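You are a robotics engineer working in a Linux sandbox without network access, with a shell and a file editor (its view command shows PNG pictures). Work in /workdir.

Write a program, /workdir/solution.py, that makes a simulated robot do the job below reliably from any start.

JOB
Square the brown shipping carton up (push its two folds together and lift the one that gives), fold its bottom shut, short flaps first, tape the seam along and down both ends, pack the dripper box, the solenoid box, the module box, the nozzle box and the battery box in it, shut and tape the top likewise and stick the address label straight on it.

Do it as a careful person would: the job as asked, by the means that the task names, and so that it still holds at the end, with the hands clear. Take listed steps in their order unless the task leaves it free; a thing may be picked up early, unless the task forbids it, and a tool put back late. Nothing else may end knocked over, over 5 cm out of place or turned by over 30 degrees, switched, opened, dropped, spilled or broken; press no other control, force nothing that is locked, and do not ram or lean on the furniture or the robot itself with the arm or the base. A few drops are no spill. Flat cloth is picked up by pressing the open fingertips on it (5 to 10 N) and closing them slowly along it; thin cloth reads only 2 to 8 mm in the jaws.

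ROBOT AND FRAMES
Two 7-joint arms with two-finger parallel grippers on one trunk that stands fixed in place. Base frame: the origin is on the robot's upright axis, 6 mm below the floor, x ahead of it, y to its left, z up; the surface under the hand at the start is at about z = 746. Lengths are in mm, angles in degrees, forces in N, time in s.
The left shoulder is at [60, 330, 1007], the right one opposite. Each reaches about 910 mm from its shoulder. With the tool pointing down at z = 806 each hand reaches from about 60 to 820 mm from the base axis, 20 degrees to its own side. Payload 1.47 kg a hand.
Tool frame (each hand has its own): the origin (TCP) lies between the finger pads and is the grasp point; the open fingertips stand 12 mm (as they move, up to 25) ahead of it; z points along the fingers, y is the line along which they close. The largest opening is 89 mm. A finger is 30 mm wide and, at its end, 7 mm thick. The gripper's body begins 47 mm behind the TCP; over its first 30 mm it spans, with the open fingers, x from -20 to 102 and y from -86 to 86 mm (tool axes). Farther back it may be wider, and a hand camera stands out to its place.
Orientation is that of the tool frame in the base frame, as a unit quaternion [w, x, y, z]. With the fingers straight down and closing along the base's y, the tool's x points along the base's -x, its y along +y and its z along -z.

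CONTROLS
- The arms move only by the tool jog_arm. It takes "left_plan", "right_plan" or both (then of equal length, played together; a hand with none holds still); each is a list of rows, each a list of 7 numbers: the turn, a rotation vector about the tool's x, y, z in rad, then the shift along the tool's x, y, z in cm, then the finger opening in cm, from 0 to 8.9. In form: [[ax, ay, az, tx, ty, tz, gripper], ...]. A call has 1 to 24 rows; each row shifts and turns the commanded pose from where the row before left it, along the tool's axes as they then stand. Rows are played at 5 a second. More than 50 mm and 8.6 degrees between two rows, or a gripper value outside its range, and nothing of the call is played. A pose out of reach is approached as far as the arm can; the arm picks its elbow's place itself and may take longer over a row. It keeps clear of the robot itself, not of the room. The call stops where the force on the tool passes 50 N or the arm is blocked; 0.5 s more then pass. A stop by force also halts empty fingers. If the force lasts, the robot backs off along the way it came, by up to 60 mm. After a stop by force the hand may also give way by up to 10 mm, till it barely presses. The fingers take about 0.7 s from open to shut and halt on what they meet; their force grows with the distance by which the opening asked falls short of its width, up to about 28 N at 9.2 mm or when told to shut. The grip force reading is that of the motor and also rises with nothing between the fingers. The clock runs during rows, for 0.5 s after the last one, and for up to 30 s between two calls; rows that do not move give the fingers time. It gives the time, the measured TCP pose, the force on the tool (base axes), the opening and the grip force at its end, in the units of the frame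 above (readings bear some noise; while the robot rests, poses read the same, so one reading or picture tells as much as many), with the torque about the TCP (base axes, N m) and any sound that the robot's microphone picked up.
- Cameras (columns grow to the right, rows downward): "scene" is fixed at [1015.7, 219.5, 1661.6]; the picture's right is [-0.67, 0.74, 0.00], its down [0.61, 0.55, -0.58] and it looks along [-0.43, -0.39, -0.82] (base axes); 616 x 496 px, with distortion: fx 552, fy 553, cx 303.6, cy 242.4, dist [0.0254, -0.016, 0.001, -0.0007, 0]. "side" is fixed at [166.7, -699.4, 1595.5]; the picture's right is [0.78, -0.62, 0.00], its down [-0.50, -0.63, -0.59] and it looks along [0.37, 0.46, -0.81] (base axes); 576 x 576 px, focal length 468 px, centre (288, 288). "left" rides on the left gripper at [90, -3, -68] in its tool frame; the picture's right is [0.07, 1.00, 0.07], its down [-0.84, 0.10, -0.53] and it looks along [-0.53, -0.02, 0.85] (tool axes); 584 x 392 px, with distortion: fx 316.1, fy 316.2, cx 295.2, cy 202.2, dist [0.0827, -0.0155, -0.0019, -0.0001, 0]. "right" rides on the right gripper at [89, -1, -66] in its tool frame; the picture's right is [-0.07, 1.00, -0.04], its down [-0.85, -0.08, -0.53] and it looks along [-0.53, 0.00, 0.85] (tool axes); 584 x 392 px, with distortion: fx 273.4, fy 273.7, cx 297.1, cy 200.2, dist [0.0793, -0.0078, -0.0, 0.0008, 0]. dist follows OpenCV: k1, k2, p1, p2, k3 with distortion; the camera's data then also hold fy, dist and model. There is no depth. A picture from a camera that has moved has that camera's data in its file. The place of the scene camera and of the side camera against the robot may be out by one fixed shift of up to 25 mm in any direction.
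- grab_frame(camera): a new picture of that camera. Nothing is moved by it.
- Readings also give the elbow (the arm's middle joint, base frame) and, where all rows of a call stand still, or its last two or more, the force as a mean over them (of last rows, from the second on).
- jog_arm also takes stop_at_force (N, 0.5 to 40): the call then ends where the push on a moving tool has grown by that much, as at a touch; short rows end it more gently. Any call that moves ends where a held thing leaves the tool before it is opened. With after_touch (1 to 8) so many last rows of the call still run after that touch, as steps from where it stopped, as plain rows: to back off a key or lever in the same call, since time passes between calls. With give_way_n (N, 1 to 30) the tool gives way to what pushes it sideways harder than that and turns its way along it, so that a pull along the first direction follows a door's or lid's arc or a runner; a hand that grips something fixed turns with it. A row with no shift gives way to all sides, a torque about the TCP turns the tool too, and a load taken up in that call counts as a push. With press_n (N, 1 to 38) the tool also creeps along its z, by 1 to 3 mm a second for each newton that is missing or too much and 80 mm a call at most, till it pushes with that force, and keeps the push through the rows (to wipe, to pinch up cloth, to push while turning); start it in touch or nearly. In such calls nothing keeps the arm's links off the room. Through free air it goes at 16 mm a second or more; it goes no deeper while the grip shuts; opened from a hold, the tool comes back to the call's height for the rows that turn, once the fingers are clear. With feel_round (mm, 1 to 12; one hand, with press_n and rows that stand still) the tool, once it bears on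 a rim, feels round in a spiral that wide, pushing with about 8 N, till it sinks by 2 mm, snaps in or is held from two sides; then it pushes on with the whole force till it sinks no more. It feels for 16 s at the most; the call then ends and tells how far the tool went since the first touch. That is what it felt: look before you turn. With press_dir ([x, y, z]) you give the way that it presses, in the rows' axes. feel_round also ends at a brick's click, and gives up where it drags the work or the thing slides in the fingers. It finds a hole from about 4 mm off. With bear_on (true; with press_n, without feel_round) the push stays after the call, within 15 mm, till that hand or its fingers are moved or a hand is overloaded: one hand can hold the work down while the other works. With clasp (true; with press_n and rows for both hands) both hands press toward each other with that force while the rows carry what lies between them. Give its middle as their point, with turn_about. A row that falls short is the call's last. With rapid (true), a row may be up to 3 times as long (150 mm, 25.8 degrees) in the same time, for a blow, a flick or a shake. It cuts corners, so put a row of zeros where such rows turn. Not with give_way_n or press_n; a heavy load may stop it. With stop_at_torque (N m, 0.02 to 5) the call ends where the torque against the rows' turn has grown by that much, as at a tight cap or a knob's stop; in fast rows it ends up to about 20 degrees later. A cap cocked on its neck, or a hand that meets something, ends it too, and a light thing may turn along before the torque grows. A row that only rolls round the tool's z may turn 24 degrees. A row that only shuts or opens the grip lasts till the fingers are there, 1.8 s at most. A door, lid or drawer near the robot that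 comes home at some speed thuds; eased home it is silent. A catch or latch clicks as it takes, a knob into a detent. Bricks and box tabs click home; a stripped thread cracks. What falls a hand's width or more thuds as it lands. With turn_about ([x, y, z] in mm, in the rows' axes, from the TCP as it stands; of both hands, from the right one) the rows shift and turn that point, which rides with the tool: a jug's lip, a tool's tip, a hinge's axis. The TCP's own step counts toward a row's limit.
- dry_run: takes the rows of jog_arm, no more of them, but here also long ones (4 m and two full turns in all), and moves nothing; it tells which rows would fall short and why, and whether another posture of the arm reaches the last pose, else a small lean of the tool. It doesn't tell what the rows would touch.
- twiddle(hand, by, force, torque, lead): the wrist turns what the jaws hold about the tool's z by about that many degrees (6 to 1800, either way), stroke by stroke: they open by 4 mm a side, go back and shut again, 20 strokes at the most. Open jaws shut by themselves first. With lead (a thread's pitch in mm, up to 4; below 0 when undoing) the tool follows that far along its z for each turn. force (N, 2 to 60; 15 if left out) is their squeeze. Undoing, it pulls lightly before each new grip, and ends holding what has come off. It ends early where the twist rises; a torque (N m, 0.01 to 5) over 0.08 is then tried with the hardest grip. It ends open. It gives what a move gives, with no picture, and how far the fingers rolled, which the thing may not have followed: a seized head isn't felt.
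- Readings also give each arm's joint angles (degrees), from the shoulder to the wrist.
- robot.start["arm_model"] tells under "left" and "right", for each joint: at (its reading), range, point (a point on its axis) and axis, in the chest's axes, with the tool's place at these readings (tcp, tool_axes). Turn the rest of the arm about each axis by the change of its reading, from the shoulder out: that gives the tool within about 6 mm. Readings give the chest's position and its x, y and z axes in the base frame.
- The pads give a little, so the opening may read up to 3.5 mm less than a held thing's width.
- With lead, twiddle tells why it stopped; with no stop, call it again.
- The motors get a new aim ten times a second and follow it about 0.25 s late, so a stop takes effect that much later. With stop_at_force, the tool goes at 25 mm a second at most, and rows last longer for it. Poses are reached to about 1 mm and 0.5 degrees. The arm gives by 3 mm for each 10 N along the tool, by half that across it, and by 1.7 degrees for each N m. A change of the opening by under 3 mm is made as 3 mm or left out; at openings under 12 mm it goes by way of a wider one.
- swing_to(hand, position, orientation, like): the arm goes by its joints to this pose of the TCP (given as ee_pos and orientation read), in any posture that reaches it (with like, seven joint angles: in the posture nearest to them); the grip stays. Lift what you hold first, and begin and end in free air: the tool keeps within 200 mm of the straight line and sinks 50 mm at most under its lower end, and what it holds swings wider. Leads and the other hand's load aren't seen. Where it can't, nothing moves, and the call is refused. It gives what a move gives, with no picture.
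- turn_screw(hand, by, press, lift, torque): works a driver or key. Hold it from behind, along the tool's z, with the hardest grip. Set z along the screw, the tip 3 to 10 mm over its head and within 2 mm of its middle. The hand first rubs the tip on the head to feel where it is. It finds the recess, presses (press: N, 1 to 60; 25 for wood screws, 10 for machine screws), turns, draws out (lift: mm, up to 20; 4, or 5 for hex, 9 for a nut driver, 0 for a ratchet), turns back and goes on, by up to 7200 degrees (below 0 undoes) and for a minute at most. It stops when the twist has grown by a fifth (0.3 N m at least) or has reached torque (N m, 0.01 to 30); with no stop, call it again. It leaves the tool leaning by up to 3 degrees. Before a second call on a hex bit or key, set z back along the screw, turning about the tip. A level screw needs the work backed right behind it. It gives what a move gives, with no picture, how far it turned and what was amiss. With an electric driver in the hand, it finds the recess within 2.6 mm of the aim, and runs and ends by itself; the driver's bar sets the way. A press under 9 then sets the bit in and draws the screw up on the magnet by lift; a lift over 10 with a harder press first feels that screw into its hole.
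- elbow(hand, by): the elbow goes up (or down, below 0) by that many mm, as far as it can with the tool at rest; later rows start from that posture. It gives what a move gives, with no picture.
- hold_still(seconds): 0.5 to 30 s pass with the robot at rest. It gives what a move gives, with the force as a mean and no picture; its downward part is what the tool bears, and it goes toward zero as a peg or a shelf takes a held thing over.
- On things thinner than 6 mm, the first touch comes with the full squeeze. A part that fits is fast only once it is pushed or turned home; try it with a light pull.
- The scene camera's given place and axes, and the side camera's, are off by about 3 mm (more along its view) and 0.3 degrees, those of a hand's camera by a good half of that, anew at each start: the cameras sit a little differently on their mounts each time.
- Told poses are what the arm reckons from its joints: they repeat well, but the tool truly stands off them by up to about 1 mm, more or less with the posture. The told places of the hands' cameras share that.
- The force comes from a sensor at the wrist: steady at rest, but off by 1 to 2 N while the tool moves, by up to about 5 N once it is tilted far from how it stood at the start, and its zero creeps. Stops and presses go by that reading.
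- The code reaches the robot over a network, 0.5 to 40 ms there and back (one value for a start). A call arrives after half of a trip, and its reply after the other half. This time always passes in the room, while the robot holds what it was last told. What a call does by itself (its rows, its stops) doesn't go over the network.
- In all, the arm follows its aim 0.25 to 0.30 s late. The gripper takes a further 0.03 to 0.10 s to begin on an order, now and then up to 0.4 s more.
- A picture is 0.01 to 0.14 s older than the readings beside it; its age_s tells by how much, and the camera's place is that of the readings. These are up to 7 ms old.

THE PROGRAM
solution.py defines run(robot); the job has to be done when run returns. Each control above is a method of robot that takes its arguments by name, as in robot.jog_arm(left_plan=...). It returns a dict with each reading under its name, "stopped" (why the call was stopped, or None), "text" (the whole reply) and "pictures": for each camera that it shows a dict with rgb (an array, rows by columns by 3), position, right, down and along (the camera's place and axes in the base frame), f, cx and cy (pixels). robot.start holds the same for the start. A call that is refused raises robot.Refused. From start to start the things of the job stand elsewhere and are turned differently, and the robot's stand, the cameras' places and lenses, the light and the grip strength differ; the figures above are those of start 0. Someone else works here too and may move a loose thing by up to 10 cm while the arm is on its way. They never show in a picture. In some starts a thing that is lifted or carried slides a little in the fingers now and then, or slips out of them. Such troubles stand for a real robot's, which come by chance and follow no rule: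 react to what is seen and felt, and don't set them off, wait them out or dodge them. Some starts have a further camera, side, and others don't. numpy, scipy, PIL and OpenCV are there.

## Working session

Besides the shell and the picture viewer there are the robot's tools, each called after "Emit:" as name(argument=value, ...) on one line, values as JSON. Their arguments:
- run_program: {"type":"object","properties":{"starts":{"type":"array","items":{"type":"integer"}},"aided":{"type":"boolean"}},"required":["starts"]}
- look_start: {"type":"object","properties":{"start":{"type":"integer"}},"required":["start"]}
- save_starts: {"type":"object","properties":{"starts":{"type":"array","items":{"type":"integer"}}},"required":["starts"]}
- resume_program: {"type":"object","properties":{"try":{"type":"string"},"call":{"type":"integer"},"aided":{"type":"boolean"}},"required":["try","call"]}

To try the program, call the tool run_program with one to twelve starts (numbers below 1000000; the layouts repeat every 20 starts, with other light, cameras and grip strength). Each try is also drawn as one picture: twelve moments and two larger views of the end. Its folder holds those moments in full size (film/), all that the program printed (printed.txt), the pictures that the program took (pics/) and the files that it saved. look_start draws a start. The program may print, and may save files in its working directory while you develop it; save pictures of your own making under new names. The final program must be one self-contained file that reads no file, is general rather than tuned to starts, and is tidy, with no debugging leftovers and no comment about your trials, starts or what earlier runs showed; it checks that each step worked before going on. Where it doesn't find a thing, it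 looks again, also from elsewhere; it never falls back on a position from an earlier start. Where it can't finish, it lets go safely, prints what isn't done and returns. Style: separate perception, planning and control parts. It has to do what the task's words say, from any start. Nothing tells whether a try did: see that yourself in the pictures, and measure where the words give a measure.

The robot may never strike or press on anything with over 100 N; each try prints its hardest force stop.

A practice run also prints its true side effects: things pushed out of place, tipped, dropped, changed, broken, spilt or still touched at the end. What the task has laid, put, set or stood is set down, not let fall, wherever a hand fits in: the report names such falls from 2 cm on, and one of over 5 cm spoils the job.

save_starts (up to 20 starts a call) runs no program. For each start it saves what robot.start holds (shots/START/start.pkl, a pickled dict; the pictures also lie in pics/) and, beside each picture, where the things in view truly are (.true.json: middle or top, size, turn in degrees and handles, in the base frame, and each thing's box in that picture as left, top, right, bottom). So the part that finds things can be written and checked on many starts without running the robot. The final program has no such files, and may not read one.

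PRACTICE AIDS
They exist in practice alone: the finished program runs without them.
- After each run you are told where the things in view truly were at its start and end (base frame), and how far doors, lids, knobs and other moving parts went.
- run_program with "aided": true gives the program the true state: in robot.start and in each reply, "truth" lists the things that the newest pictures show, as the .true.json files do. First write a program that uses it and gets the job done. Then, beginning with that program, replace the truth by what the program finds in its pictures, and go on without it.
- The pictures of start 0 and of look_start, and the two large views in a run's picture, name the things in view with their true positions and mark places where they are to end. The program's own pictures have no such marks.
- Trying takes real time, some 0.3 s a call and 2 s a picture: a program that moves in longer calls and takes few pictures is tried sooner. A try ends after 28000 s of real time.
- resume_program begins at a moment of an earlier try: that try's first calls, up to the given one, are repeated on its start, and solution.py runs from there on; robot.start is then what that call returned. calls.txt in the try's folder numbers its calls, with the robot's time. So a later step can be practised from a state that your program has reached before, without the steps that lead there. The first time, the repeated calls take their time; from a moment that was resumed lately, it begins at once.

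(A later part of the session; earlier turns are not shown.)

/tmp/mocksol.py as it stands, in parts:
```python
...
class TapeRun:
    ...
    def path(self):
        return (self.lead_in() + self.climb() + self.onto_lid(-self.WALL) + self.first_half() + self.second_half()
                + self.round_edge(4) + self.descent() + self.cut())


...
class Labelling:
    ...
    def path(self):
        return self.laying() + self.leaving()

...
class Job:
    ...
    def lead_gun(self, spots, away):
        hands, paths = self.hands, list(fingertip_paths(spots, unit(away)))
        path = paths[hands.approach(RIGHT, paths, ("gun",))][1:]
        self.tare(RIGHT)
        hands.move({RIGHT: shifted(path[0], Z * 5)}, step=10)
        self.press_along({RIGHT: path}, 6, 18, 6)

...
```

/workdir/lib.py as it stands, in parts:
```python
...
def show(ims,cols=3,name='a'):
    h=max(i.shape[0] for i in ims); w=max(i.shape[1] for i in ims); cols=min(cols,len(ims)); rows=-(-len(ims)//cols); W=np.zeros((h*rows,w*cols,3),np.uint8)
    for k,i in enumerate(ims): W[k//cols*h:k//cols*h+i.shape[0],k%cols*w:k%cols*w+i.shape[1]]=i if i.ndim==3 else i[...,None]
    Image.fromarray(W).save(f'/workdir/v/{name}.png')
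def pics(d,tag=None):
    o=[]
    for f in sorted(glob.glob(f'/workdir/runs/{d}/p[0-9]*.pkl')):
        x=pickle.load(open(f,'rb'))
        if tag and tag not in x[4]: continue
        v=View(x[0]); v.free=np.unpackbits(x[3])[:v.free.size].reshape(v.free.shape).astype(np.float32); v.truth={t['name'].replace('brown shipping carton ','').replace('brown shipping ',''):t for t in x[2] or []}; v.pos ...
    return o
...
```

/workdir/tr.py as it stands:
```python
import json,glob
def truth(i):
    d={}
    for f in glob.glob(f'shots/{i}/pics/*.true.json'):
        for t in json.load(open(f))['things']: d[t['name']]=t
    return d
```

```bash
cd /workdir; ./tr 088_409 102 135 | cut -c1-200; echo; ./tr 088_409 226 405 | cut -c1-170 | grep -v "bear" | head -120
```

```text
#102 pic right
#103 t210 picture._approach | r [ 413.9 -637.9 1007.1] F[0.1 0.3 0.1] w88.8 
#104 t210 picture._approach | r [ 413.3 -638.1 1008.1] F[ 0. -0.1 -0.1] w88.8 
#105 pic right
#106 t212 swing approach_gun._approach | r [ 399.7 -536.6 1069.8] F[ 0.1 0.1 -0.3] w88.8 
#107 t214 swing approach_gun._approach | r [ 395.3 -445.1 1128.4] F[ 0.1 -0.1 0.3] w88.8 
#108 t215 swing approach_gun._approach | r [ 424.8 -391.7 1174.3] F[ 0.1 -0.1 0.2] w88.8 
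#109 t216 swing approach_gun._approach | r [ 466.4 -374.2 1205.3] F[0.2 0.1 0.5] w88.8 
#110 t218 swing approach_gun._approach | r [ 526.3 -425. 1182. ] F[-0.4 0. -0.1] w88.8 
#111 t219 swing approach_gun._approach | r [ 549.5 -509.5 1106.9] F[0.1 0.2 0.2] w88.8 
#112 t220 swing approach_gun._approach | r [ 509.3 -590.4 992.8] F[0.1 0.7 0.3] w88.8 
#113 t221 swing approach_gun._approach | r [ 411.5 -621.8 876.5] F[ 0. -0.3 0.1] w88.8 
#114 t223 approach_gun._approach | r [ 412.6 -620.6 876.8] F[-0.1 0. 0.5] w55.7 
#115 t228 grip_gun.move | r [ 412.4 -620.9 767.1] F[ 0. 0.4 -0.1] w55.7 
#116 pic right
#117 t229 grip_gun.grip | r [ 412.5 -620.7 767.3] F[-0.8 -0.2 0.2] w22.1 
#118 t231 take_gun.shift | r [ 412.1 -621. 779.3] F[ 0.2 0. -3.2] w22.1 
#119 t233 take_gun.shift | r [ 414. -620.7 878.9] F[ 0. 0.2 -3.8] w22.1 
#120 t235 clear_hands.withdraw | r [ 413.1 -620.9 1007.1] F[ 0.1 -0.1 -4.4] w22.1 
#121 t236 clear_hands.withdraw | r [ 413.1 -621.5 1009.1] F[ 0.5 0.2 -3.8] w22.1 
#122 t237 clear_hands.withdraw | r [ 412.9 -621.3 1009.6] F[-0.2 0.1 -4.2] w22.1 
#123 t239 clear_hands.withdraw | l [ 458.5 -122.4 1000.6] F[ 2.9 -1.3 -0.7] w55.9 
#124 t239 clear_hands.withdraw | r [ 413.1 -621. 1010.5] F[ 0.4 0. -4.1] w22.1 
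#125 t241 swing put_on_bench.reach | r [ 412.6 -620.9 875.9] F[-0.3 0.1 -4.2] w22.1 
#126 t242 put_on_bench.reach | r [ 412.5 -621.2 876.3] F[ 0.1 0.2 -3.9] w22.1 
#127 t247 set_down.move | r [ 413.5 -622.4 766.9] F[-0.4 0.4 -2.1] w22.1 {'stopped': 'touch'}
#128 t249 set_down.grip | r [ 412.3 -621.4 766.6] F[0.6 0.1 0.4] w55.7 
#129 t250 put_on_bench.move | r [ 413.7 -621. 875.9] F[ 0.2 0.1 -0.1] w55.7 
#130 t252 picture._approach | r [ 390.5 -566. 989.7] F[-0.6 0. -0.1] w88.8 
#131 t253 picture._approach | r [ 386.8 -564.5 987.5] F[ 0.2 0. -0.1] w88.8 
#132 pic right
#133 t256 swing fold_long._approach | l [ 504.7 -126.7 1036.4] F[ 2.2 -1.1 -0.6] w55.9 
#134 t258 swing fold_long._approach | l [ 551. -117.3 1066.6] F[ 1.5 -0.7 -0.3] w55.9 
#135 t260 fold_long._approach | l [ 550.9 -117.9 1066.1] F[ 1.5 -0.7 -0.2] w0.0 

#226 t381 lay_tape.move | r [ 442.1 -30.4 1172. ] F[ 0. 0. -4.6] w22.1 {'heard': 'snap'}
#227 t385 lay_tape.move | r [ 481.2 -285.3 1208.5] F[-0.1 0.1 -4.2] w22.1 
#228 t386 lay_tape.move | l [ 526.3 -108.5 1039.4] F[ 3.3 -1. -0.3] w0.0 
#229 t388 swing put_on_bench.reach | r [ 503.1 -332.6 1183.1] F[-0.4 0.1 -3.7] w22.1 
#230 t389 swing put_on_bench.reach | r [ 522. -445.8 1181.1] F[-0.4 0.2 -4.3] w22.1 
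#231 t391 swing put_on_bench.reach | r [ 543.3 -473.2 1149. ] F[-0.3 -0.2 -3.9] w22.1 
#232 t393 swing put_on_bench.reach | r [ 543.5 -535.4 1081.4] F[-0.4 0.1 -3.8] w22.1 
#233 t394 swing put_on_bench.reach | r [ 498. -597.6 982. ] F[-0.1 0.5 -4.3] w22.1 
#234 t396 swing put_on_bench.reach | r [ 413.6 -619.7 876.7] F[ 0.5 0.3 -4.3] w22.1 
#235 t396 put_on_bench.reach | r [ 413.9 -620.7 877.1] F[-0.1 0.2 -3.9] w22.1 
#236 t398 set_down.move | r [ 414.4 -622.6 833.3] F[ 0.2 -0.1 0.2] w0.0 {'stopped': 'stopped in row 5 (right hand): the held thing left the tool; '}
#237 t399 clear_hands.withdraw | l [ 526.2 -108.4 1039.9] F[ 3. -1.4 -0.6] w0.0 
#238 t402 clear_hands.withdraw | r [ 414.2 -622.6 1007.9] F[-0.1 0.4 0.2] w0.0 
#239 t404 picture._approach | r [ 388.5 -565.1 987.9] F[-0.1 -0.1 0.4] w88.8 
#240 pic right
#241 t405 picture._approach | r [ 309.7 -581.8 1019.6] F[-0.2 0. 0.3] w88.8 
#242 pic right
#243 t407 picture._approach | r [ 359.9 -618.7 999.8] F[-0.1 -0.1 0.3] w88.8 
#244 t408 picture._approach | r [ 359.5 -617.1 1001.2] F[0.1 0.3 0.5] w88.8 
#245 pic right
#246 t410 picture._approach | r [ 347.1 -692.8 1072.4] F[0.1 0. 0.4] w88.8 
#247 t412 picture._approach | r [ 347. -695.6 1072.4] F[ 0. 0. -0.2] w88.8 
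#248 pic right
#249 t414 picture._approach | r [ 398.4 -573.6 1056.8] F[0. 0.3 0.7] w88.8 
#250 pic right
#251 t416 picture._approach | r [ 310.7 -657.8 1131.4] F[ 0.3 -0.2 0.1] w88.8 
#252 t416 picture._approach | r [ 312.4 -658.1 1129.8] F[0.1 0. 0.3] w88.8 
#253 pic right
#254 t419 picture._approach | r [ 523.1 -559.9 926.8] F[ 0.4 -0.1 0.7] w88.8 
#255 t420 picture._approach | r [ 521.3 -558.3 927.5] F[ 0.2 -0.5 0.2] w88.8 
#256 pic right
#257 t422 swing lead_gun._approach | r [ 567.2 -701.6 1048.5] F[ 0.5 0.3 -0.1] w88.8 
#258 t424 swing lead_gun._approach | r [ 608.8 -752.5 1097.7] F[ 0.5 0.6 -0.2] w88.8 
#259 t425 swing lead_gun._approach | r [ 589.3 -739.9 1041. ] F[0.2 0.1 0.5] w88.8 
#260 t427 swing lead_gun._approach | r [ 469.7 -697. 939. ] F[-0.5 -0.2 0.3] w88.8 
#261 t428 lead_gun._approach | r [ 470.5 -698. 939. ] F[-0.3 -0.7 0.3] w5.3 
#262 t429 lead_gun.move | r [ 471. -697.4 883.5] F[0. 0.2 0. ] w0.0 
#267 t436 press_along.move | r [ 500.2 -641.8 865.7] F[0.3 0.3 0.1] w0.0 
#268 t439 press_along.move | r [ 507.3 -629.4 920.2] F[0. 0. 0.2] w0.0 
#269 t440 picture._approach | r [ 402.1 -656.6 1021.6] F[0.1 0.4 0.5] w88.8 
#270 pic right
#271 t443 picture._approach | r [ 485.5 -580.9 946.6] F[ 0. -0.3 0.3] w88.8 
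#272 pic right
#273 t447 lead_gun._approach | r [ 462.7 -704.8 936.4] F[ 0.1 0. -0.1] w0.0 
#274 t448 lead_gun._approach | r [ 464.5 -703.5 936.4] F[0.6 0.3 0.4] w0.0 
#275 t450 lead_gun.move | r [ 463.8 -704. 881.1] F[0. 0.3 0.1] w0.0 
#280 t457 press_along.move | r [ 498.4 -647.9 867.6] F[0.3 0.1 0.4] w0.0 
#281 t460 press_along.move | r [ 505.5 -635.1 922.7] F[-0.2 0.2 0.3] w0.0 
#282 t462 picture._approach | r [ 396.9 -739. 1020.6] F[ 0.2 -0.5 0.1] w88.8 
#283 t464 picture._approach | r [ 396.2 -740.4 1021.5] F[-0.3 0.1 0.3] w88.8 
#284 pic right
#285 t466 picture._approach | r [ 488.3 -661.2 979.9] F[0.1 0.1 0. ] w88.8 
#286 t468 picture._approach | r [ 492.2 -657.1 979. ] F[0. 0. 0.4] w88.8 
#287 pic right
#288 t471 lead_gun._approach | r [ 460.3 -711.3 938.9] F[-0.1 -0.4 0.2] w0.0 
#289 t472 lead_gun._approach | r [ 459.9 -712.8 938.5] F[ 0.3 0. -0.1] w0.0 
#290 t474 lead_gun.move | r [ 459.3 -711.9 883.3] F[0.3 0.1 0.1] w0.0 
#296 t480 press_along.move | r [ 494.7 -659.3 866.6] F[ 0.3 -0.2 0.4] w0.0 
#297 t484 press_along.move | r [ 502.2 -648. 920.3] F[ 0.2 -0.1 0.2] w0.0 
#298 t485 picture._approach | r [ 391.7 -669.1 1021.7] F[ 0.1 -0.1 0.4] w88.8 
#299 pic right
#300 t487 picture._approach | r [ 489.7 -601. 948.1] F[ 0.2 -0.2 0. ] w88.8 
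#301 pic right
#302 t489 lead_gun._approach | r [ 459.9 -722. 939.6] F[0.3 0.4 0.5] w0.0 
#303 t491 lead_gun.move | r [ 459.6 -721.7 884.2] F[0.3 0.2 0.6] w0.0 
#308 t497 press_along.move | r [ 496.5 -669.5 866.7] F[-0.4 -0.3 0.1] w0.0 
#309 t500 press_along.move | r [ 504.4 -657.9 919.5] F[0.2 0. 0.2] w0.0 
#310 t501 clear_hands.withdraw | l [ 525.9 -108.3 1040.6] F[ 2.7 -1.2 -0.4] w0.0 
#311 t502 clear_hands.withdraw | r [ 504.4 -657.4 1007.9] F[-0.3 -0.4 0.2] w0.0 
#312 t504 picture._approach | r [ 393.3 -676.5 1021.5] F[ 0.5 0. -0.2] w88.8 
#313 pic right
#314 t505 picture._approach | r [ 388.8 -682.6 1021.6] F[ 0.3 -0.1 0.3] w88.8 
#315 pic right
#316 t507 picture._approach | r [ 487.4 -611.8 949.5] F[ 0. 0.5 -0.1] w88.8 
#317 t509 picture._approach | r [ 489.4 -610.2 947.5] F[ 0.1 0. -0.1] w88.8 
#318 pic right
#319 t510 lead_gun._approach | r [ 456.5 -728.9 938. ] F[-0.2 -0.2 0. ] w0.0 
#320 t512 lead_gun.move | r [ 456.9 -728.3 883.5] F[-0.1 -0.4 0. ] w0.0 
#325 t518 press_along.move | r [ 495.9 -677.6 866. ] F[ 0.1 0.2 -0.3] w0.0 
#326 t522 press_along.move | r [ 504.3 -666.6 920.2] F[ 0. -0.4 0.1] w0.0 
#327 t523 picture._approach | r [ 390.5 -682.3 1019.8] F[ 0.4 0.4 -0.1] w88.8 
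#328 t524 picture._approach | r [ 388.8 -684.2 1021.1] F[0.4 0.1 0.3] w88.8 
#329 pic right
#330 t526 picture._approach | r [ 488. -619.6 949.1] F[-0.1 0.1 0.3] w88.8 
#331 t528 picture._approach | r [ 489.4 -617.9 949.8] F[-0.2 0.3 0. ] w88.8 
#332 pic right
#333 t529 lead_gun._approach | r [ 453.5 -734.7 939.6] F[-0.1 -0.3 0.3] w0.0 
#334 t531 lead_gun.move | r [ 453.6 -735.3 884.6] F[ 0.1 -0.1 0.1] w0.0 
#339 t537 press_along.move | r [ 493.5 -685. 866.4] F[ 0.3 -0.3 0.5] w0.0 
#340 t540 press_along.move | r [ 502.1 -674.1 920.1] F[0.2 0.3 0.2] w0.0 
#341 t542 picture._approach | r [ 386.9 -686.3 1021.1] F[-0.4 0.3 -0.6] w88.8 
#342 t543 picture._approach | r [ 386. -688.3 1022. ] F[0.3 0.1 0.1] w88.8 
#343 pic right
#344 t545 picture._approach | r [ 488.3 -630.7 950.8] F[ 0. -0.3 0.3] w88.8 
#345 t547 picture._approach | r [ 489. -629.4 950.7] F[ 0. 0.3 -0.3] w88.8 
#346 pic right
#347 t549 lead_gun._approach | r [ 450.7 -742. 939. ] F[0. 0.4 0.4] w0.0 
#348 t550 lead_gun._approach | r [ 447.6 -743.7 938.3] F[-0.1 0.3 0.5] w0.0 
#349 t552 lead_gun.move | r [ 447. -744.1 882.8] F[0. 0.3 0.2] w0.0 
#354 t558 press_along.move | r [ 490.8 -695.5 866.9] F[0. 0.1 0.2] w0.0 
#355 t562 press_along.move | r [ 500.3 -684.4 920.9] F[ 0.4 -0.1 0.2] w0.0 
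#356 t563 picture._approach | r [ 381.6 -695.8 1020.6] F[-0.4 0.1 0.3] w88.8 
#357 t564 picture._approach | r [ 384.1 -695.3 1021.5] F[-0.2 -0.1 0.1] w88.8 
#358 pic right
#359 t566 picture._approach | r [ 489.3 -631.7 950.2] F[-0.3 0.2 -0.2] w88.8 
#360 pic right
#361 t568 lead_gun._approach | r [ 450. -744.3 939. ] F[0.2 0.8 0.4] w0.0 
#362 t569 lead_gun.move | r [ 448.1 -745.1 884. ] F[0. 0. 0.] w0.0 
#367 t576 press_along.move | r [ 492.3 -696.8 866. ] F[0. 0. 0.] w0.0 
#368 t579 press_along.move | r [ 501.3 -686.2 920. ] F[-0.2 0. 0.2] w0.0 
#369 t579 clear_hands.withdraw | l [ 526.2 -108.2 1041.9] F[ 2.7 -1.2 -0.4] w0.0 
#370 t581 clear_hands.withdraw | r [ 501.9 -686. 1008.6] F[ 0. -0.1 -0.1] w0.0 
#371 t582 picture._approach | r [ 382.7 -695.7 1021.2] F[0.1 0.1 0.4] w88.8 
#372 pic right
#373 t583 picture._approach | r [ 382.8 -698.6 1021.6] F[ 0. -0.1 0.5] w88.8 
#374 pic right
#375 t585 picture._approach | r [ 488.7 -635.2 950.7] F[0. 0.2 0.3] w88.8 
#376 pic right
#377 t587 lead_gun._approach | r [ 448.2 -747.8 939.3] F[ 0.2 -0.2 0.6] w0.0 
#378 t589 lead_gun.move | r [ 449.1 -747.2 884.2] F[-0.3 0.2 0.6] w0.0 
```

View /workdir/runs/088_start409/film.png

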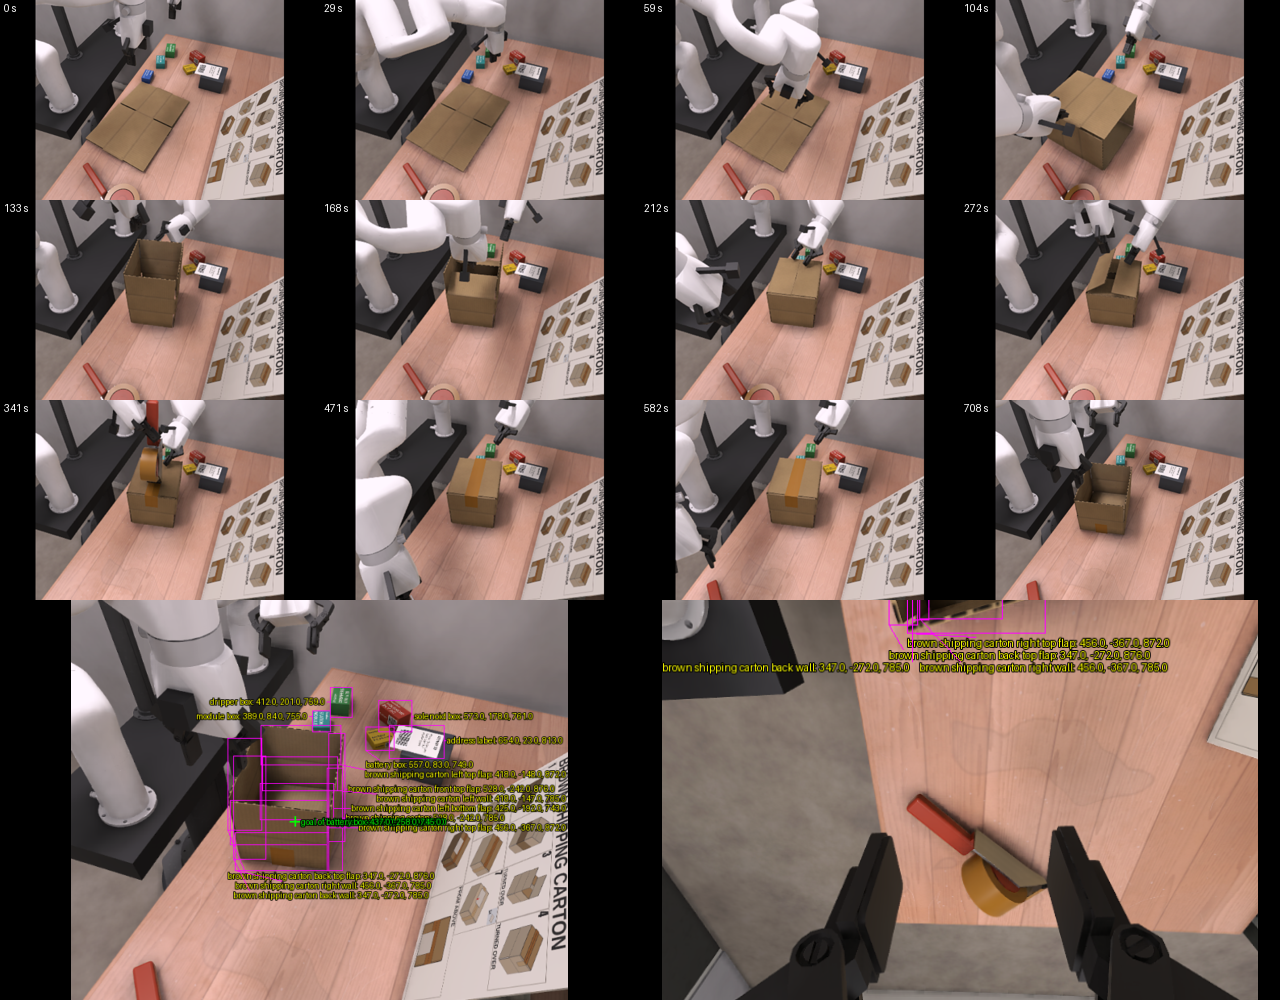

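```bash
cd /workdir && ./tr 088_409 260 300 | cut -c1-150 | grep -E "bear|press_along|lead_gun.move"; grep -n "^def gun_tipping" -B22 -A75 parts/40_moves.py | cut -d- -f2-; grep -n "GUN_" parts/22_things.py | head -20; cat st.py; ls runs/088_start409 | head -20
```

```text
#262 t429 lead_gun.move | r [ 471. -697.4 883.5] F[0. 0.2 0. ] w0.0 
#263 t430 press_along.bear | r [ 470.9 -697.3 880.4] F[0.3 0. 0.4] w0.0 
#264 t431 press_along.bear | r [ 470.8 -697.9 877.9] F[0.2 0.1 0.2] w0.0 
#265 t432 press_along.bear | r [ 471.1 -698. 877.4] F[-0.5 0.7 4.3] w0.0 
#266 t432 press_along.bear | r [ 471.2 -698. 877.4] F[-0.4 0.4 5.3] w0.0 
#267 t436 press_along.move | r [ 500.2 -641.8 865.7] F[0.3 0.3 0.1] w0.0 
#268 t439 press_along.move | r [ 507.3 -629.4 920.2] F[0. 0. 0.2] w0.0 
#275 t450 lead_gun.move | r [ 463.8 -704. 881.1] F[0. 0.3 0.1] w0.0 
#276 t450 press_along.bear | r [ 464.4 -703.5 878.3] F[ 0.3 -0.1 0. ] w0.0 
#277 t452 press_along.bear | r [ 464.8 -703.6 874.9] F[-0.3 0. 0. ] w0.0 
#278 t453 press_along.bear | r [ 465. -703.7 874. ] F[-0.5 0.6 2.8] w0.0 
#279 t453 press_along.bear | r [ 465.3 -704.4 873.9] F[-1.3 1.5 7.1] w0.0 
#280 t457 press_along.move | r [ 498.4 -647.9 867.6] F[0.3 0.1 0.4] w0.0 
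#281 t460 press_along.move | r [ 505.5 -635.1 922.7] F[-0.2 0.2 0.3] w0.0 
#290 t474 lead_gun.move | r [ 459.3 -711.9 883.3] F[0.3 0.1 0.1] w0.0 
#291 t474 press_along.bear | r [ 459.3 -712.3 880.8] F[0.1 0. 0.1] w0.0 
#292 t475 press_along.bear | r [ 459.7 -712.1 877.6] F[ 0.1 -0.1 0.2] w0.0 
#293 t476 press_along.bear | r [ 459.9 -712.3 876.7] F[ 0.6 -0.2 2.1] w0.0 
#294 t476 press_along.bear | r [ 460.2 -712.7 876.5] F[-0.1 1. 7.2] w0.0 
#295 t477 press_along.bear | r [ 460.2 -712.7 876.5] F[-0.6 1.3 6.3] w0.0 
#296 t480 press_along.move | r [ 494.7 -659.3 866.6] F[ 0.3 -0.2 0.4] w0.0 
#297 t484 press_along.move | r [ 502.2 -648. 920.3] F[ 0.2 -0.1 0.2] w0.0 
        return [shifted(self.far()[-1], Z * 35), self.on_seam(35), self.on_seam(0)]

    def to_corner(self):
        return [opened(self.on_seam(20), 62), self.on_corner(20), self.on_corner(0)]

    def left_path(self):
        """All that the left hand does from the long flaps on till the seam is taped."""
        return self.far() + self.to_seam() + self.to_corner()


def gun_grasps(gun):
    """The hand leans toward the handle's end, so that the handle comes to rest under the gripper."""
    return [Pose(gun.at(*GUN_GRIP), leaning(gun.R[:, 0], lean), 56) for lean in (44, 36, 28)]


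def fingertip_paths(spots, away):
    """Paths on which a fingertip comes down on a thing and leads it through spots, each a point with its normal."""
    for slant, yaw in itertools.product((0.4, 0.7, 0), (0, 90, -90)):
        way = [touching(point, normal, frame(away * slant - Z, rot(Z, yaw) @ away)) for point, normal in spots]
        yield [shifted(way[0], Z * 60), *way, shifted(way[-1], Z * 60)]


253:def gun_tipping(gun, hub_side):
    """The spots through which the top of the roll goes when a gun that stands on edge is led over."""
    foot, axis = gun.at(*GUN_ROLL) - hub_side * 27 - Z * GUN_AXLE, np.cross(hub_side, Z)
    return [(foot + rot(axis, angle) @ (hub_side * 17 + Z * (GUN_AXLE + 55)), rot(axis, angle) @ Z) for angle in sweep(0, 38)]


def gun_hoists(gun):
    """Paths on which the gun is gripped by its butt and lifted, so that it swivels in the fingers till it hangs.

    Each comes with the side to which the hand has to face when it lays the gun down on its plate.
    """
    butt, ahead = gun.at(*GUN_HOIST) - Z * 10, gun.R[:, 0]
    for side, lean, on in itertools.product((1, -1), (0, 20, 40), (80, 230, -60)):
        facing = -side * np.sign(gun.R[2, 2])
        R = leaning(facing * ahead, lean)
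        yield side, [*from_above(opened(tip_pose(butt, R), 50)), tip_pose(butt + ahead * on / 3 + Z * 120, R),
                     tip_pose(butt + ahead * on + Z * 285, leaning(facing * ahead, 0))]


def gun_landings(place, side):
    """Paths on which the hanging gun is laid down, nose first."""
    butt, ahead = place.at(*GUN_HOIST), place.R[:, 0]
    return [[tip_pose(butt + ahead * on + Z * up, leaning(side * ahead, side * (44 if up > 225 else lean)))
             for on, up in ((140, 262), (130, 232), (70, 218), (20, 190), (0, 150), (0, 40), (0, -12))] for lean in (44, 28, 18)]


def gun_hanging(side):
    R = np.column_stack([Z, side * Y, -side * X])
    return Block(-R @ GUN_HOIST, R, GUN_HALF)


def gun_as_held():
    gun = Block(np.zeros(3), rot(X, 180), GUN_HALF)
    return gun.relative_to(Pose(gun.at(*GUN_GRIP), leaning(X, GUN_REST), 0))


def gun_balls(held):
    spots = ((38, -9, 62), (100, 30, 32), (138, 45, 32), (-100, 15, 22), (-135, 15, 22))
    return np.array([[*held.at(x, y, 0), radius] for x, y, radius in spots])


class TapeRun:
    """The way of the gun's roller: up the right wall, along the seam and down the left wall.

    A place on it is the distance to the left of the carton's middle, the height over the lid,
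    and the slope of the handle.
    """

    WALL, START, FINISH, STEEP, SHALLOW = END + 14, -45.0, -42.0, 85, 42

    def __init__(self, carton, held):
        self.carton, self.held = carton, held
        self.ahead = -carton.R[:, 0]

    def pose(self, along, up, slope):
        x = -self.ahead * cosd(slope) - Z * sind(slope)
        y = self.ahead * sind(slope) - Z * cosd(slope)
        R = np.column_stack([x, y, np.cross(x, y)])
        return self.held.carrier(self.carton.at(-along, 0, LID + up) - R @ GUN_ROLLER, R)

    def place(self, pose):
        offset = self.held.carried_by(pose).at(*GUN_ROLLER) - self.carton.at(0, 0, LID)
        return offset @ self.ahead, offset[2]

    def lead_in(self):
        return [self.pose(-self.WALL - gap, up, self.STEEP) for gap, up in ((55, 40), (30, self.START), (7, self.START))]

    def climb(self):
        return [self.pose(-self.WALL, up, self.STEEP) for up in np.linspace(self.START, -6, 4)]

    def onto_lid(self, wall):
        return [self.pose(along, up, self.STEEP) for along, up in ((wall, 4), (wall + 1, 11), (wall + 8, 12), (-96, 10), (-85, 7))]

    def first_half(self):
        return [self.pose(along, 7, self.STEEP) for along in np.linspace(-85, 10, 5)]

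124:GUN_HUB = "red", GUN_ROLL + circle(38) - 26 * Z
125:GUN_HUB_BACK = "red", GUN_ROLL + circle(38)[14:23] + 24 * Z
126:GUN_TAPE = "orange", np.vstack([GUN_ROLL + circle(55) + side * TAPE * Z for side in (-1, 1)])
127:GUN_PLATE = "grey", np.array([(-41, -21, 28), (64, -21, 28), (143, 52, 28), (-41, 35, 28)])
128:GUN_HANDLE, GUN_NECK, GUN_BUTT = (("red", spanning(x, (6.5, 26.5), (-14, 14)).corners())
130:GUN_RESTS = {"flat": (rot(X, 180), GUN_HALF[2], (GUN_HUB, GUN_HANDLE)),
131:             "upside down": (np.eye(3), GUN_HALF[2], (GUN_BUTT, GUN_PLATE, GUN_HUB_BACK)),
132:             "on edge": (rot(Y, -12) @ rot(X, -90), GUN_AXLE, (GUN_TAPE, GUN_HANDLE))}
143:    score, best = climb(lambda x: sum(red.weight(drooped(gun, *x).outward(part), gun.centre) for _, part in (GUN_HUB, GUN_NECK)),
150:    attitude, height, parts = GUN_RESTS[rest]
153:    z = level + height + attitude[2] @ (middle - GUN_ROLL)
157:        return Block(at_height(x, z) - R @ middle, R, GUN_HALF)
from plan_view import *
from plan_view import _dec
def state(run,n):
    f=open(f'runs/{run}/st2.pkl','rb'); pickle.load(f); rec=None
    try:
        while True:
            x=pickle.load(f)
            if x[0]==n: rec=x[1]
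    except EOFError: pass
    aim,T,S,s0,ob,lo,rd,js=_dec(rec); P=MotionPlanner(s0); P.obstacles=ob; P.loads=lo; c=Scene(P); c.__dict__.update(js[1])
    h=object.__new__(Hands); h.reading=rd; h.planner=P; h.aim=aim; h.T=T; h.loads=S.get('loads',{}); return h,c
if __name__=='__main__':
    h,c=state(sys.argv[1],int(sys.argv[2]))
    for hd in OTHER:
        C,r,_=h.bulk(hd); C=C[0]; D,s,_=h.bulk(OTHER[hd]); g=np.linalg.norm(C[:,None]-D[0],axis=-1)-r[:,None]-s
        print(hd,h.joints(hd),'elbow',C[2],'wrist',C[6],'self',round(h.planner.arms[hd].self_clearance(C,r)),'other',round(g.min()),{n:(round((b.distance(C)-r).min()),int((b.distance(C)-r).argmin())) for n,b in c.obstacles.items() if (b.distance(C)-r).min()<100})
calls.txt
film
film.png
p0001_left.pkl
p0002_right.pkl
p0004_right.pkl
p0006_right.pkl
p0009_left.pkl
p0015_left.pkl
p0022_right.pkl
p0043_left.pkl
p0059_right.pkl
p0102_right.pkl
p0105_right.pkl
p0116_right.pkl
p0132_right.pkl
p0157_right.pkl
p0159_right.pkl
p0163_right.pkl
p0171_right.pkl
```

```bash
cd /workdir && sed -n 112,200p parts/22_things.py; grep -n "def gun(" -A48 parts/55_lookout.py | cut -d- -f2-; grep -n "^def " lib.py; cat > /tmp/x.py <<'E'
import sys; sys.path.insert(0,'/workdir')
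from st import *
vs={int(v.file.split('/p')[-1][:4]):v for v in pics('088_start409','')}
o=[]
for n in (132,245,250,253,256,270,272,284,287):
    v=vs[n]; im=v.rgb.copy(); cv2.putText(im,str(n),(5,15),0,.5,(255,255,255)); o.append(im)
show(o,3)
E
python3 /tmp/x.py
```

```text
    outlines, start = box_outlines([view], name), vec(*box.centre[:2], box.yaw)
    score, best = climb(lambda x: outlines.weight(placed(x, box.centre[2], x[2], box.half).corners(), box.centre) - 3 * norm(x - start),
                        [start], vec(6, 6, 8))
    return view.sees(box.points(10)).mean() < 0.15 or score > 0 and norm((best - start)[:2]) < 10


def circle(radius):
    return radius * np.array([heading(angle) for angle in range(0, 360, 15)])


# Parts of the tape gun by colour and outline, and the ways that it can rest: its attitude,
# the height of the roll's axle, and the parts that tell.
GUN_HUB = "red", GUN_ROLL + circle(38) - 26 * Z
GUN_HUB_BACK = "red", GUN_ROLL + circle(38)[14:23] + 24 * Z
GUN_TAPE = "orange", np.vstack([GUN_ROLL + circle(55) + side * TAPE * Z for side in (-1, 1)])
GUN_PLATE = "grey", np.array([(-41, -21, 28), (64, -21, 28), (143, 52, 28), (-41, 35, 28)])
GUN_HANDLE, GUN_NECK, GUN_BUTT = (("red", spanning(x, (6.5, 26.5), (-14, 14)).corners())
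                                  for x in ((-150, -24), (-95, -24), (-150, -45)))
GUN_RESTS = {"flat": (rot(X, 180), GUN_HALF[2], (GUN_HUB, GUN_HANDLE)),
             "upside down": (np.eye(3), GUN_HALF[2], (GUN_BUTT, GUN_PLATE, GUN_HUB_BACK)),
             "on edge": (rot(Y, -12) @ rot(X, -90), GUN_AXLE, (GUN_TAPE, GUN_HANDLE))}


def colour_outlines(views, name):
    return Outlines(views, [2.0 * colour_masks(view)[name] - 1 for view in views])


def gun_offset(view, gun):
    """How far the gun between the fingers has shifted along and across its handle, and how much it droops."""
    view.uncover()
    red = colour_outlines([view], "red")
    score, best = climb(lambda x: sum(red.weight(drooped(gun, *x).outward(part), gun.centre) for _, part in (GUN_HUB, GUN_NECK)),
                        [vec(along, 0, droop) for along in range(-30, 31, 10) for droop in range(-8, 45, 4)], vec(3, 1, 2))
    return best if score > 1500 else np.full(3, np.inf)


def find_gun(views, level, rest="flat"):
    """The tape gun as it rests in a given way. For one on edge, which edge is left open."""
    attitude, height, parts = GUN_RESTS[rest]
    outlines = {colour: colour_outlines(views, colour) for colour, _ in parts}
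    main_colour, middle = parts[0][0], parts[0][1].mean(0)
    z = level + height + attitude[2] @ (middle - GUN_ROLL)

    def gun_of(x):
        R = rot(Z, x[2]) @ attitude
        return Block(at_height(x, z) - R @ middle, R, GUN_HALF)

    found = []
    for seed in seeds(views, [colour_masks(view)[main_colour] for view in views], z, 1300, 50, 4):
        score, best = climb(lambda x: sum(outlines[colour].weight(gun_of(x).outward(part), seed) for colour, part in parts),
                            [vec(*seed[:2], yaw) for yaw in range(0, 360, 6)], vec(5, 5, 3))
        gun = gun_of(best)
        if all(share(views, colour, gun.outward(np.linspace(part.mean(0), part, 6)[1:5])) > 0.6 for colour, part in parts):
            found.append((score, gun))
    return max(found, key=score_of, default=(0, None))[1]


def over_bench(view, bench):
    """The pixels that look onto the bench, or onto something that stands on it."""
    mask = np.zeros(view.free.shape, np.uint8)
    points = Block(bench.at(0, 0, bench.half[2]), bench.R, (bench.half - 12) * (1, 1, 0)).points(20)
    cv2.fillConvexPoly(mask, cv2.convexHull(view.project(points[view.depth(points) > 100]).astype(np.int32)), 1)
    return mask > 0


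def learn_bench_tone(views, bench):
    """Note how each camera shows the bench, whose pale wood may be nearer to grey than to board."""
    tones = [view.tones[over_bench(view, bench) & (view.free > 0), 1:] for view in views]
    for view in views:
        view.learnt["bench"] = np.median(np.vstack([part for other, part in zip(views, tones) if other.learnt is view.learnt]), 0)


def white_outlines(views):
    masks = [colour_masks(view)["white"].astype(np.uint8) for view in views]
    return Outlines(views, [2.0 * cv2.morphologyEx(mask, cv2.MORPH_CLOSE, np.ones((5, 5))) - 1 for mask in masks])


def label_lies_at(view, place):
    """Whether the label lies near a place and in line with it."""
    white, start = white_outlines([view]), vec(*place.centre[:2], place.yaw)
    score, best = climb(lambda x: white.weight(placed(x, place.centre[2], x[2], LABEL_HALF).corners(), place.centre),
                        [start], vec(6, 6, 5))
    return score > 2000 and (np.abs(best - start) < (20, 20, 7)).all()


def find_label(views, bench):
    """The white label on its dark feeder."""
    z = bench.top + 2 * FEEDER_HALF[2] + 0.4
    masks, zones = [colour_masks(view) for view in views], [over_bench(view, bench) for view in views]
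118:    def gun(self):
        def find(view):
            return next(filter(None, (find_gun([view], self.scene.level, rest) for rest in GUN_RESTS)), None)

        return self.locate("gun", find, [RIGHT], 340)

    def hub_side(self, gun):
        """The way that a standing gun's red hub faces. On the other side the plate hides half of it."""
        side = np.sign(gun.R[:, 2] @ (self.hands.planner.arms[RIGHT].shoulder - gun.centre))
        facing, ring = side * gun.R[:, 2], gun.outward(GUN_ROLL + circle(24) + side * 26 * Z)
        view = self.picture(RIGHT, ring.mean(0), 280, bias=-0.6 * facing)
        return facing if share([view], "red", ring) > 0.75 else -facing

    def label(self):
        label = self.locate("label", lambda view: find_label([view], self.scene.bench), [LEFT], 280)
        self.scene.obstacles["feeder"] = feeder_under(label)
        return label

    def box(self, name):
        """Glare can wash out a box's colour, so it is fitted to two pictures from different sides."""
        views = []

        def find(view):
            view.cover([self.scene.obstacles["carton"]])
            views.append(view)
            return len(views) > 1 and find_box(views[-2:], name, self.scene.level, [self.scene.obstacles["gun"]])

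        return self.locate(name, find, list(OTHER))

    def carton(self, hand, *states):
        """Find the erect carton anew, in one of some states; returns the picture and the angle by which the walls are askew."""
        scene, bulk = self.scene, self.scene.obstacles["carton"]
        if "tube" in states:
            views = self.pictures(hand, bulk.at(-40, 0, bulk.half[2]), 340, bias=bulk.R[:, 0] * 0.65)
        else:
            views = self.pictures(hand, bulk.at(0, 0, bulk.half[2]), 300, 0.22)
        for view in views:
            if found := find_carton(view, states, scene.carton):
                scene.note_carton(found[0], "taped" in states)
                return view, found[1]
        raise Failed(f"the carton is not to be seen as it should be now ({states[0]})")

    def packed(self, hand, names):
        """Look into the carton and note where some boxes lie in it, on its floor or on one another."""
        scene, names = self.scene, list(names)
        first = self.carton(hand, "open")[0]
        floor, gun = scene.carton.centre[2] + Packing.FLOOR, [scene.obstacles["gun"]]
        for view in itertools.chain([first], self.pictures(hand, scene.carton.centre, 400)):
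            for name in list(names):
5:def start(k): return pickle.load(open(f'/workdir/shots/{k}/start.pkl','rb'))
7:def pic(run,n,cam): 
9:def ortho(v,O,a,b,ra,rb,res=.25,grid=20):
18:def show(ims,cols=3,name='a'):
22:def pics(d,tag=None):
31:def truth(k): return {n.replace('brown shipping carton ','').replace('brown shipping ',''):t for n,t in _truth(k).items()}
32:def sviews(k):
34:def tblock(t): return Block(vec(*t['centre']),rot(Z,t['yaw']),vec(*t['size'])/2)
```

View /workdir/v/a.png

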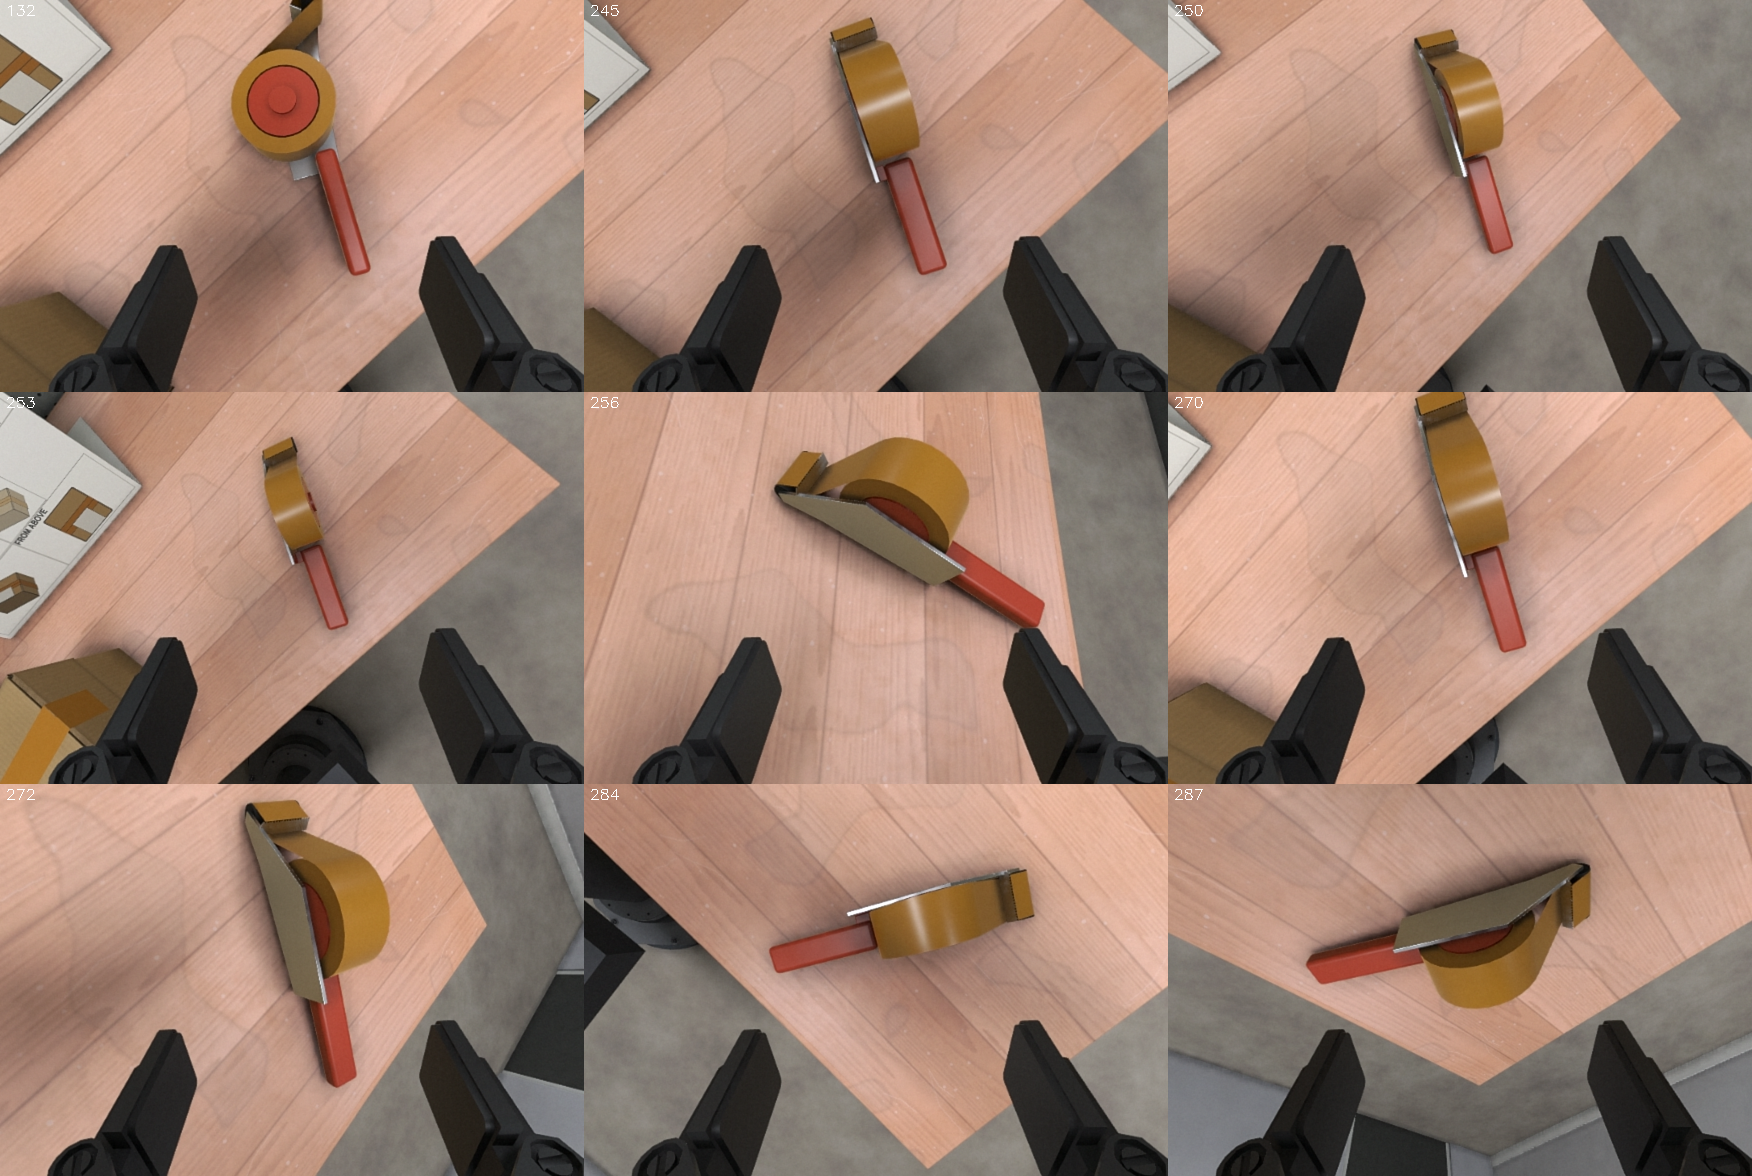

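```bash
cd /workdir; grep -n "GUN_" parts/10_geometry.py; grep -n "^def touching" -A16 parts/40_moves.py; grep -n "^def tip_pose" -A6 parts/40_moves.py;  grep -n "^def frame" -A8 parts/10_geometry.py; grep -n "^def sweep" -A4 parts/*.py; for d in runs/0[6-8]*; do n=$(./tr $(basename $d | sed 's/start//') 0 999 2>/dev/null | grep -c "lead_gun.move"); [ "$n" != 0 ] && echo $d $n; done
```

```text
205:# In the fingers it may droop about GUN_PIVOT, till the hand leans by GUN_REST against it.
206:GUN_HALF, GUN_GRIP, GUN_ROLL, GUN_ROLLER = vec(154, 63, 29), vec(-58, 16.5, 0), vec(38, -9, 0), vec(143, 52, 0)
207:GUN_HOIST, GUN_PIVOT, GUN_REST = vec(-105, 16.5, 0), vec(-40, 16.5, 18), 46.5
208:GUN_AXLE = 58       # height of the roll's axle when the gun stands on edge
233:    return Block(gun.at(*(GUN_PIVOT + (along, across, 0))) - R @ GUN_PIVOT, R, GUN_HALF)
82:def frame(z, x):
83-    """Axes with the given z and with x as near to the given one as can be."""
84-    z = unit(z)
85-    x = unit(x - z * np.dot(x, z))
86-    return np.column_stack([x, np.cross(z, x), z])
87-
88-
89-def angle_between(Ra, Rb):
90-    return math.degrees(Rotation.from_matrix(Ra.T @ Rb).magnitude())
parts/40_moves.py:18:def sweep(first, last, step=10):
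parts/40_moves.py-19-    return np.linspace(first, last, 1 + math.ceil(abs(last - first) / step))
parts/40_moves.py-20-
parts/40_moves.py-21-
parts/40_moves.py-22-def leaning(x, lean):
runs/077_start96 1
runs/078_start68 1
runs/088_start409 10
```

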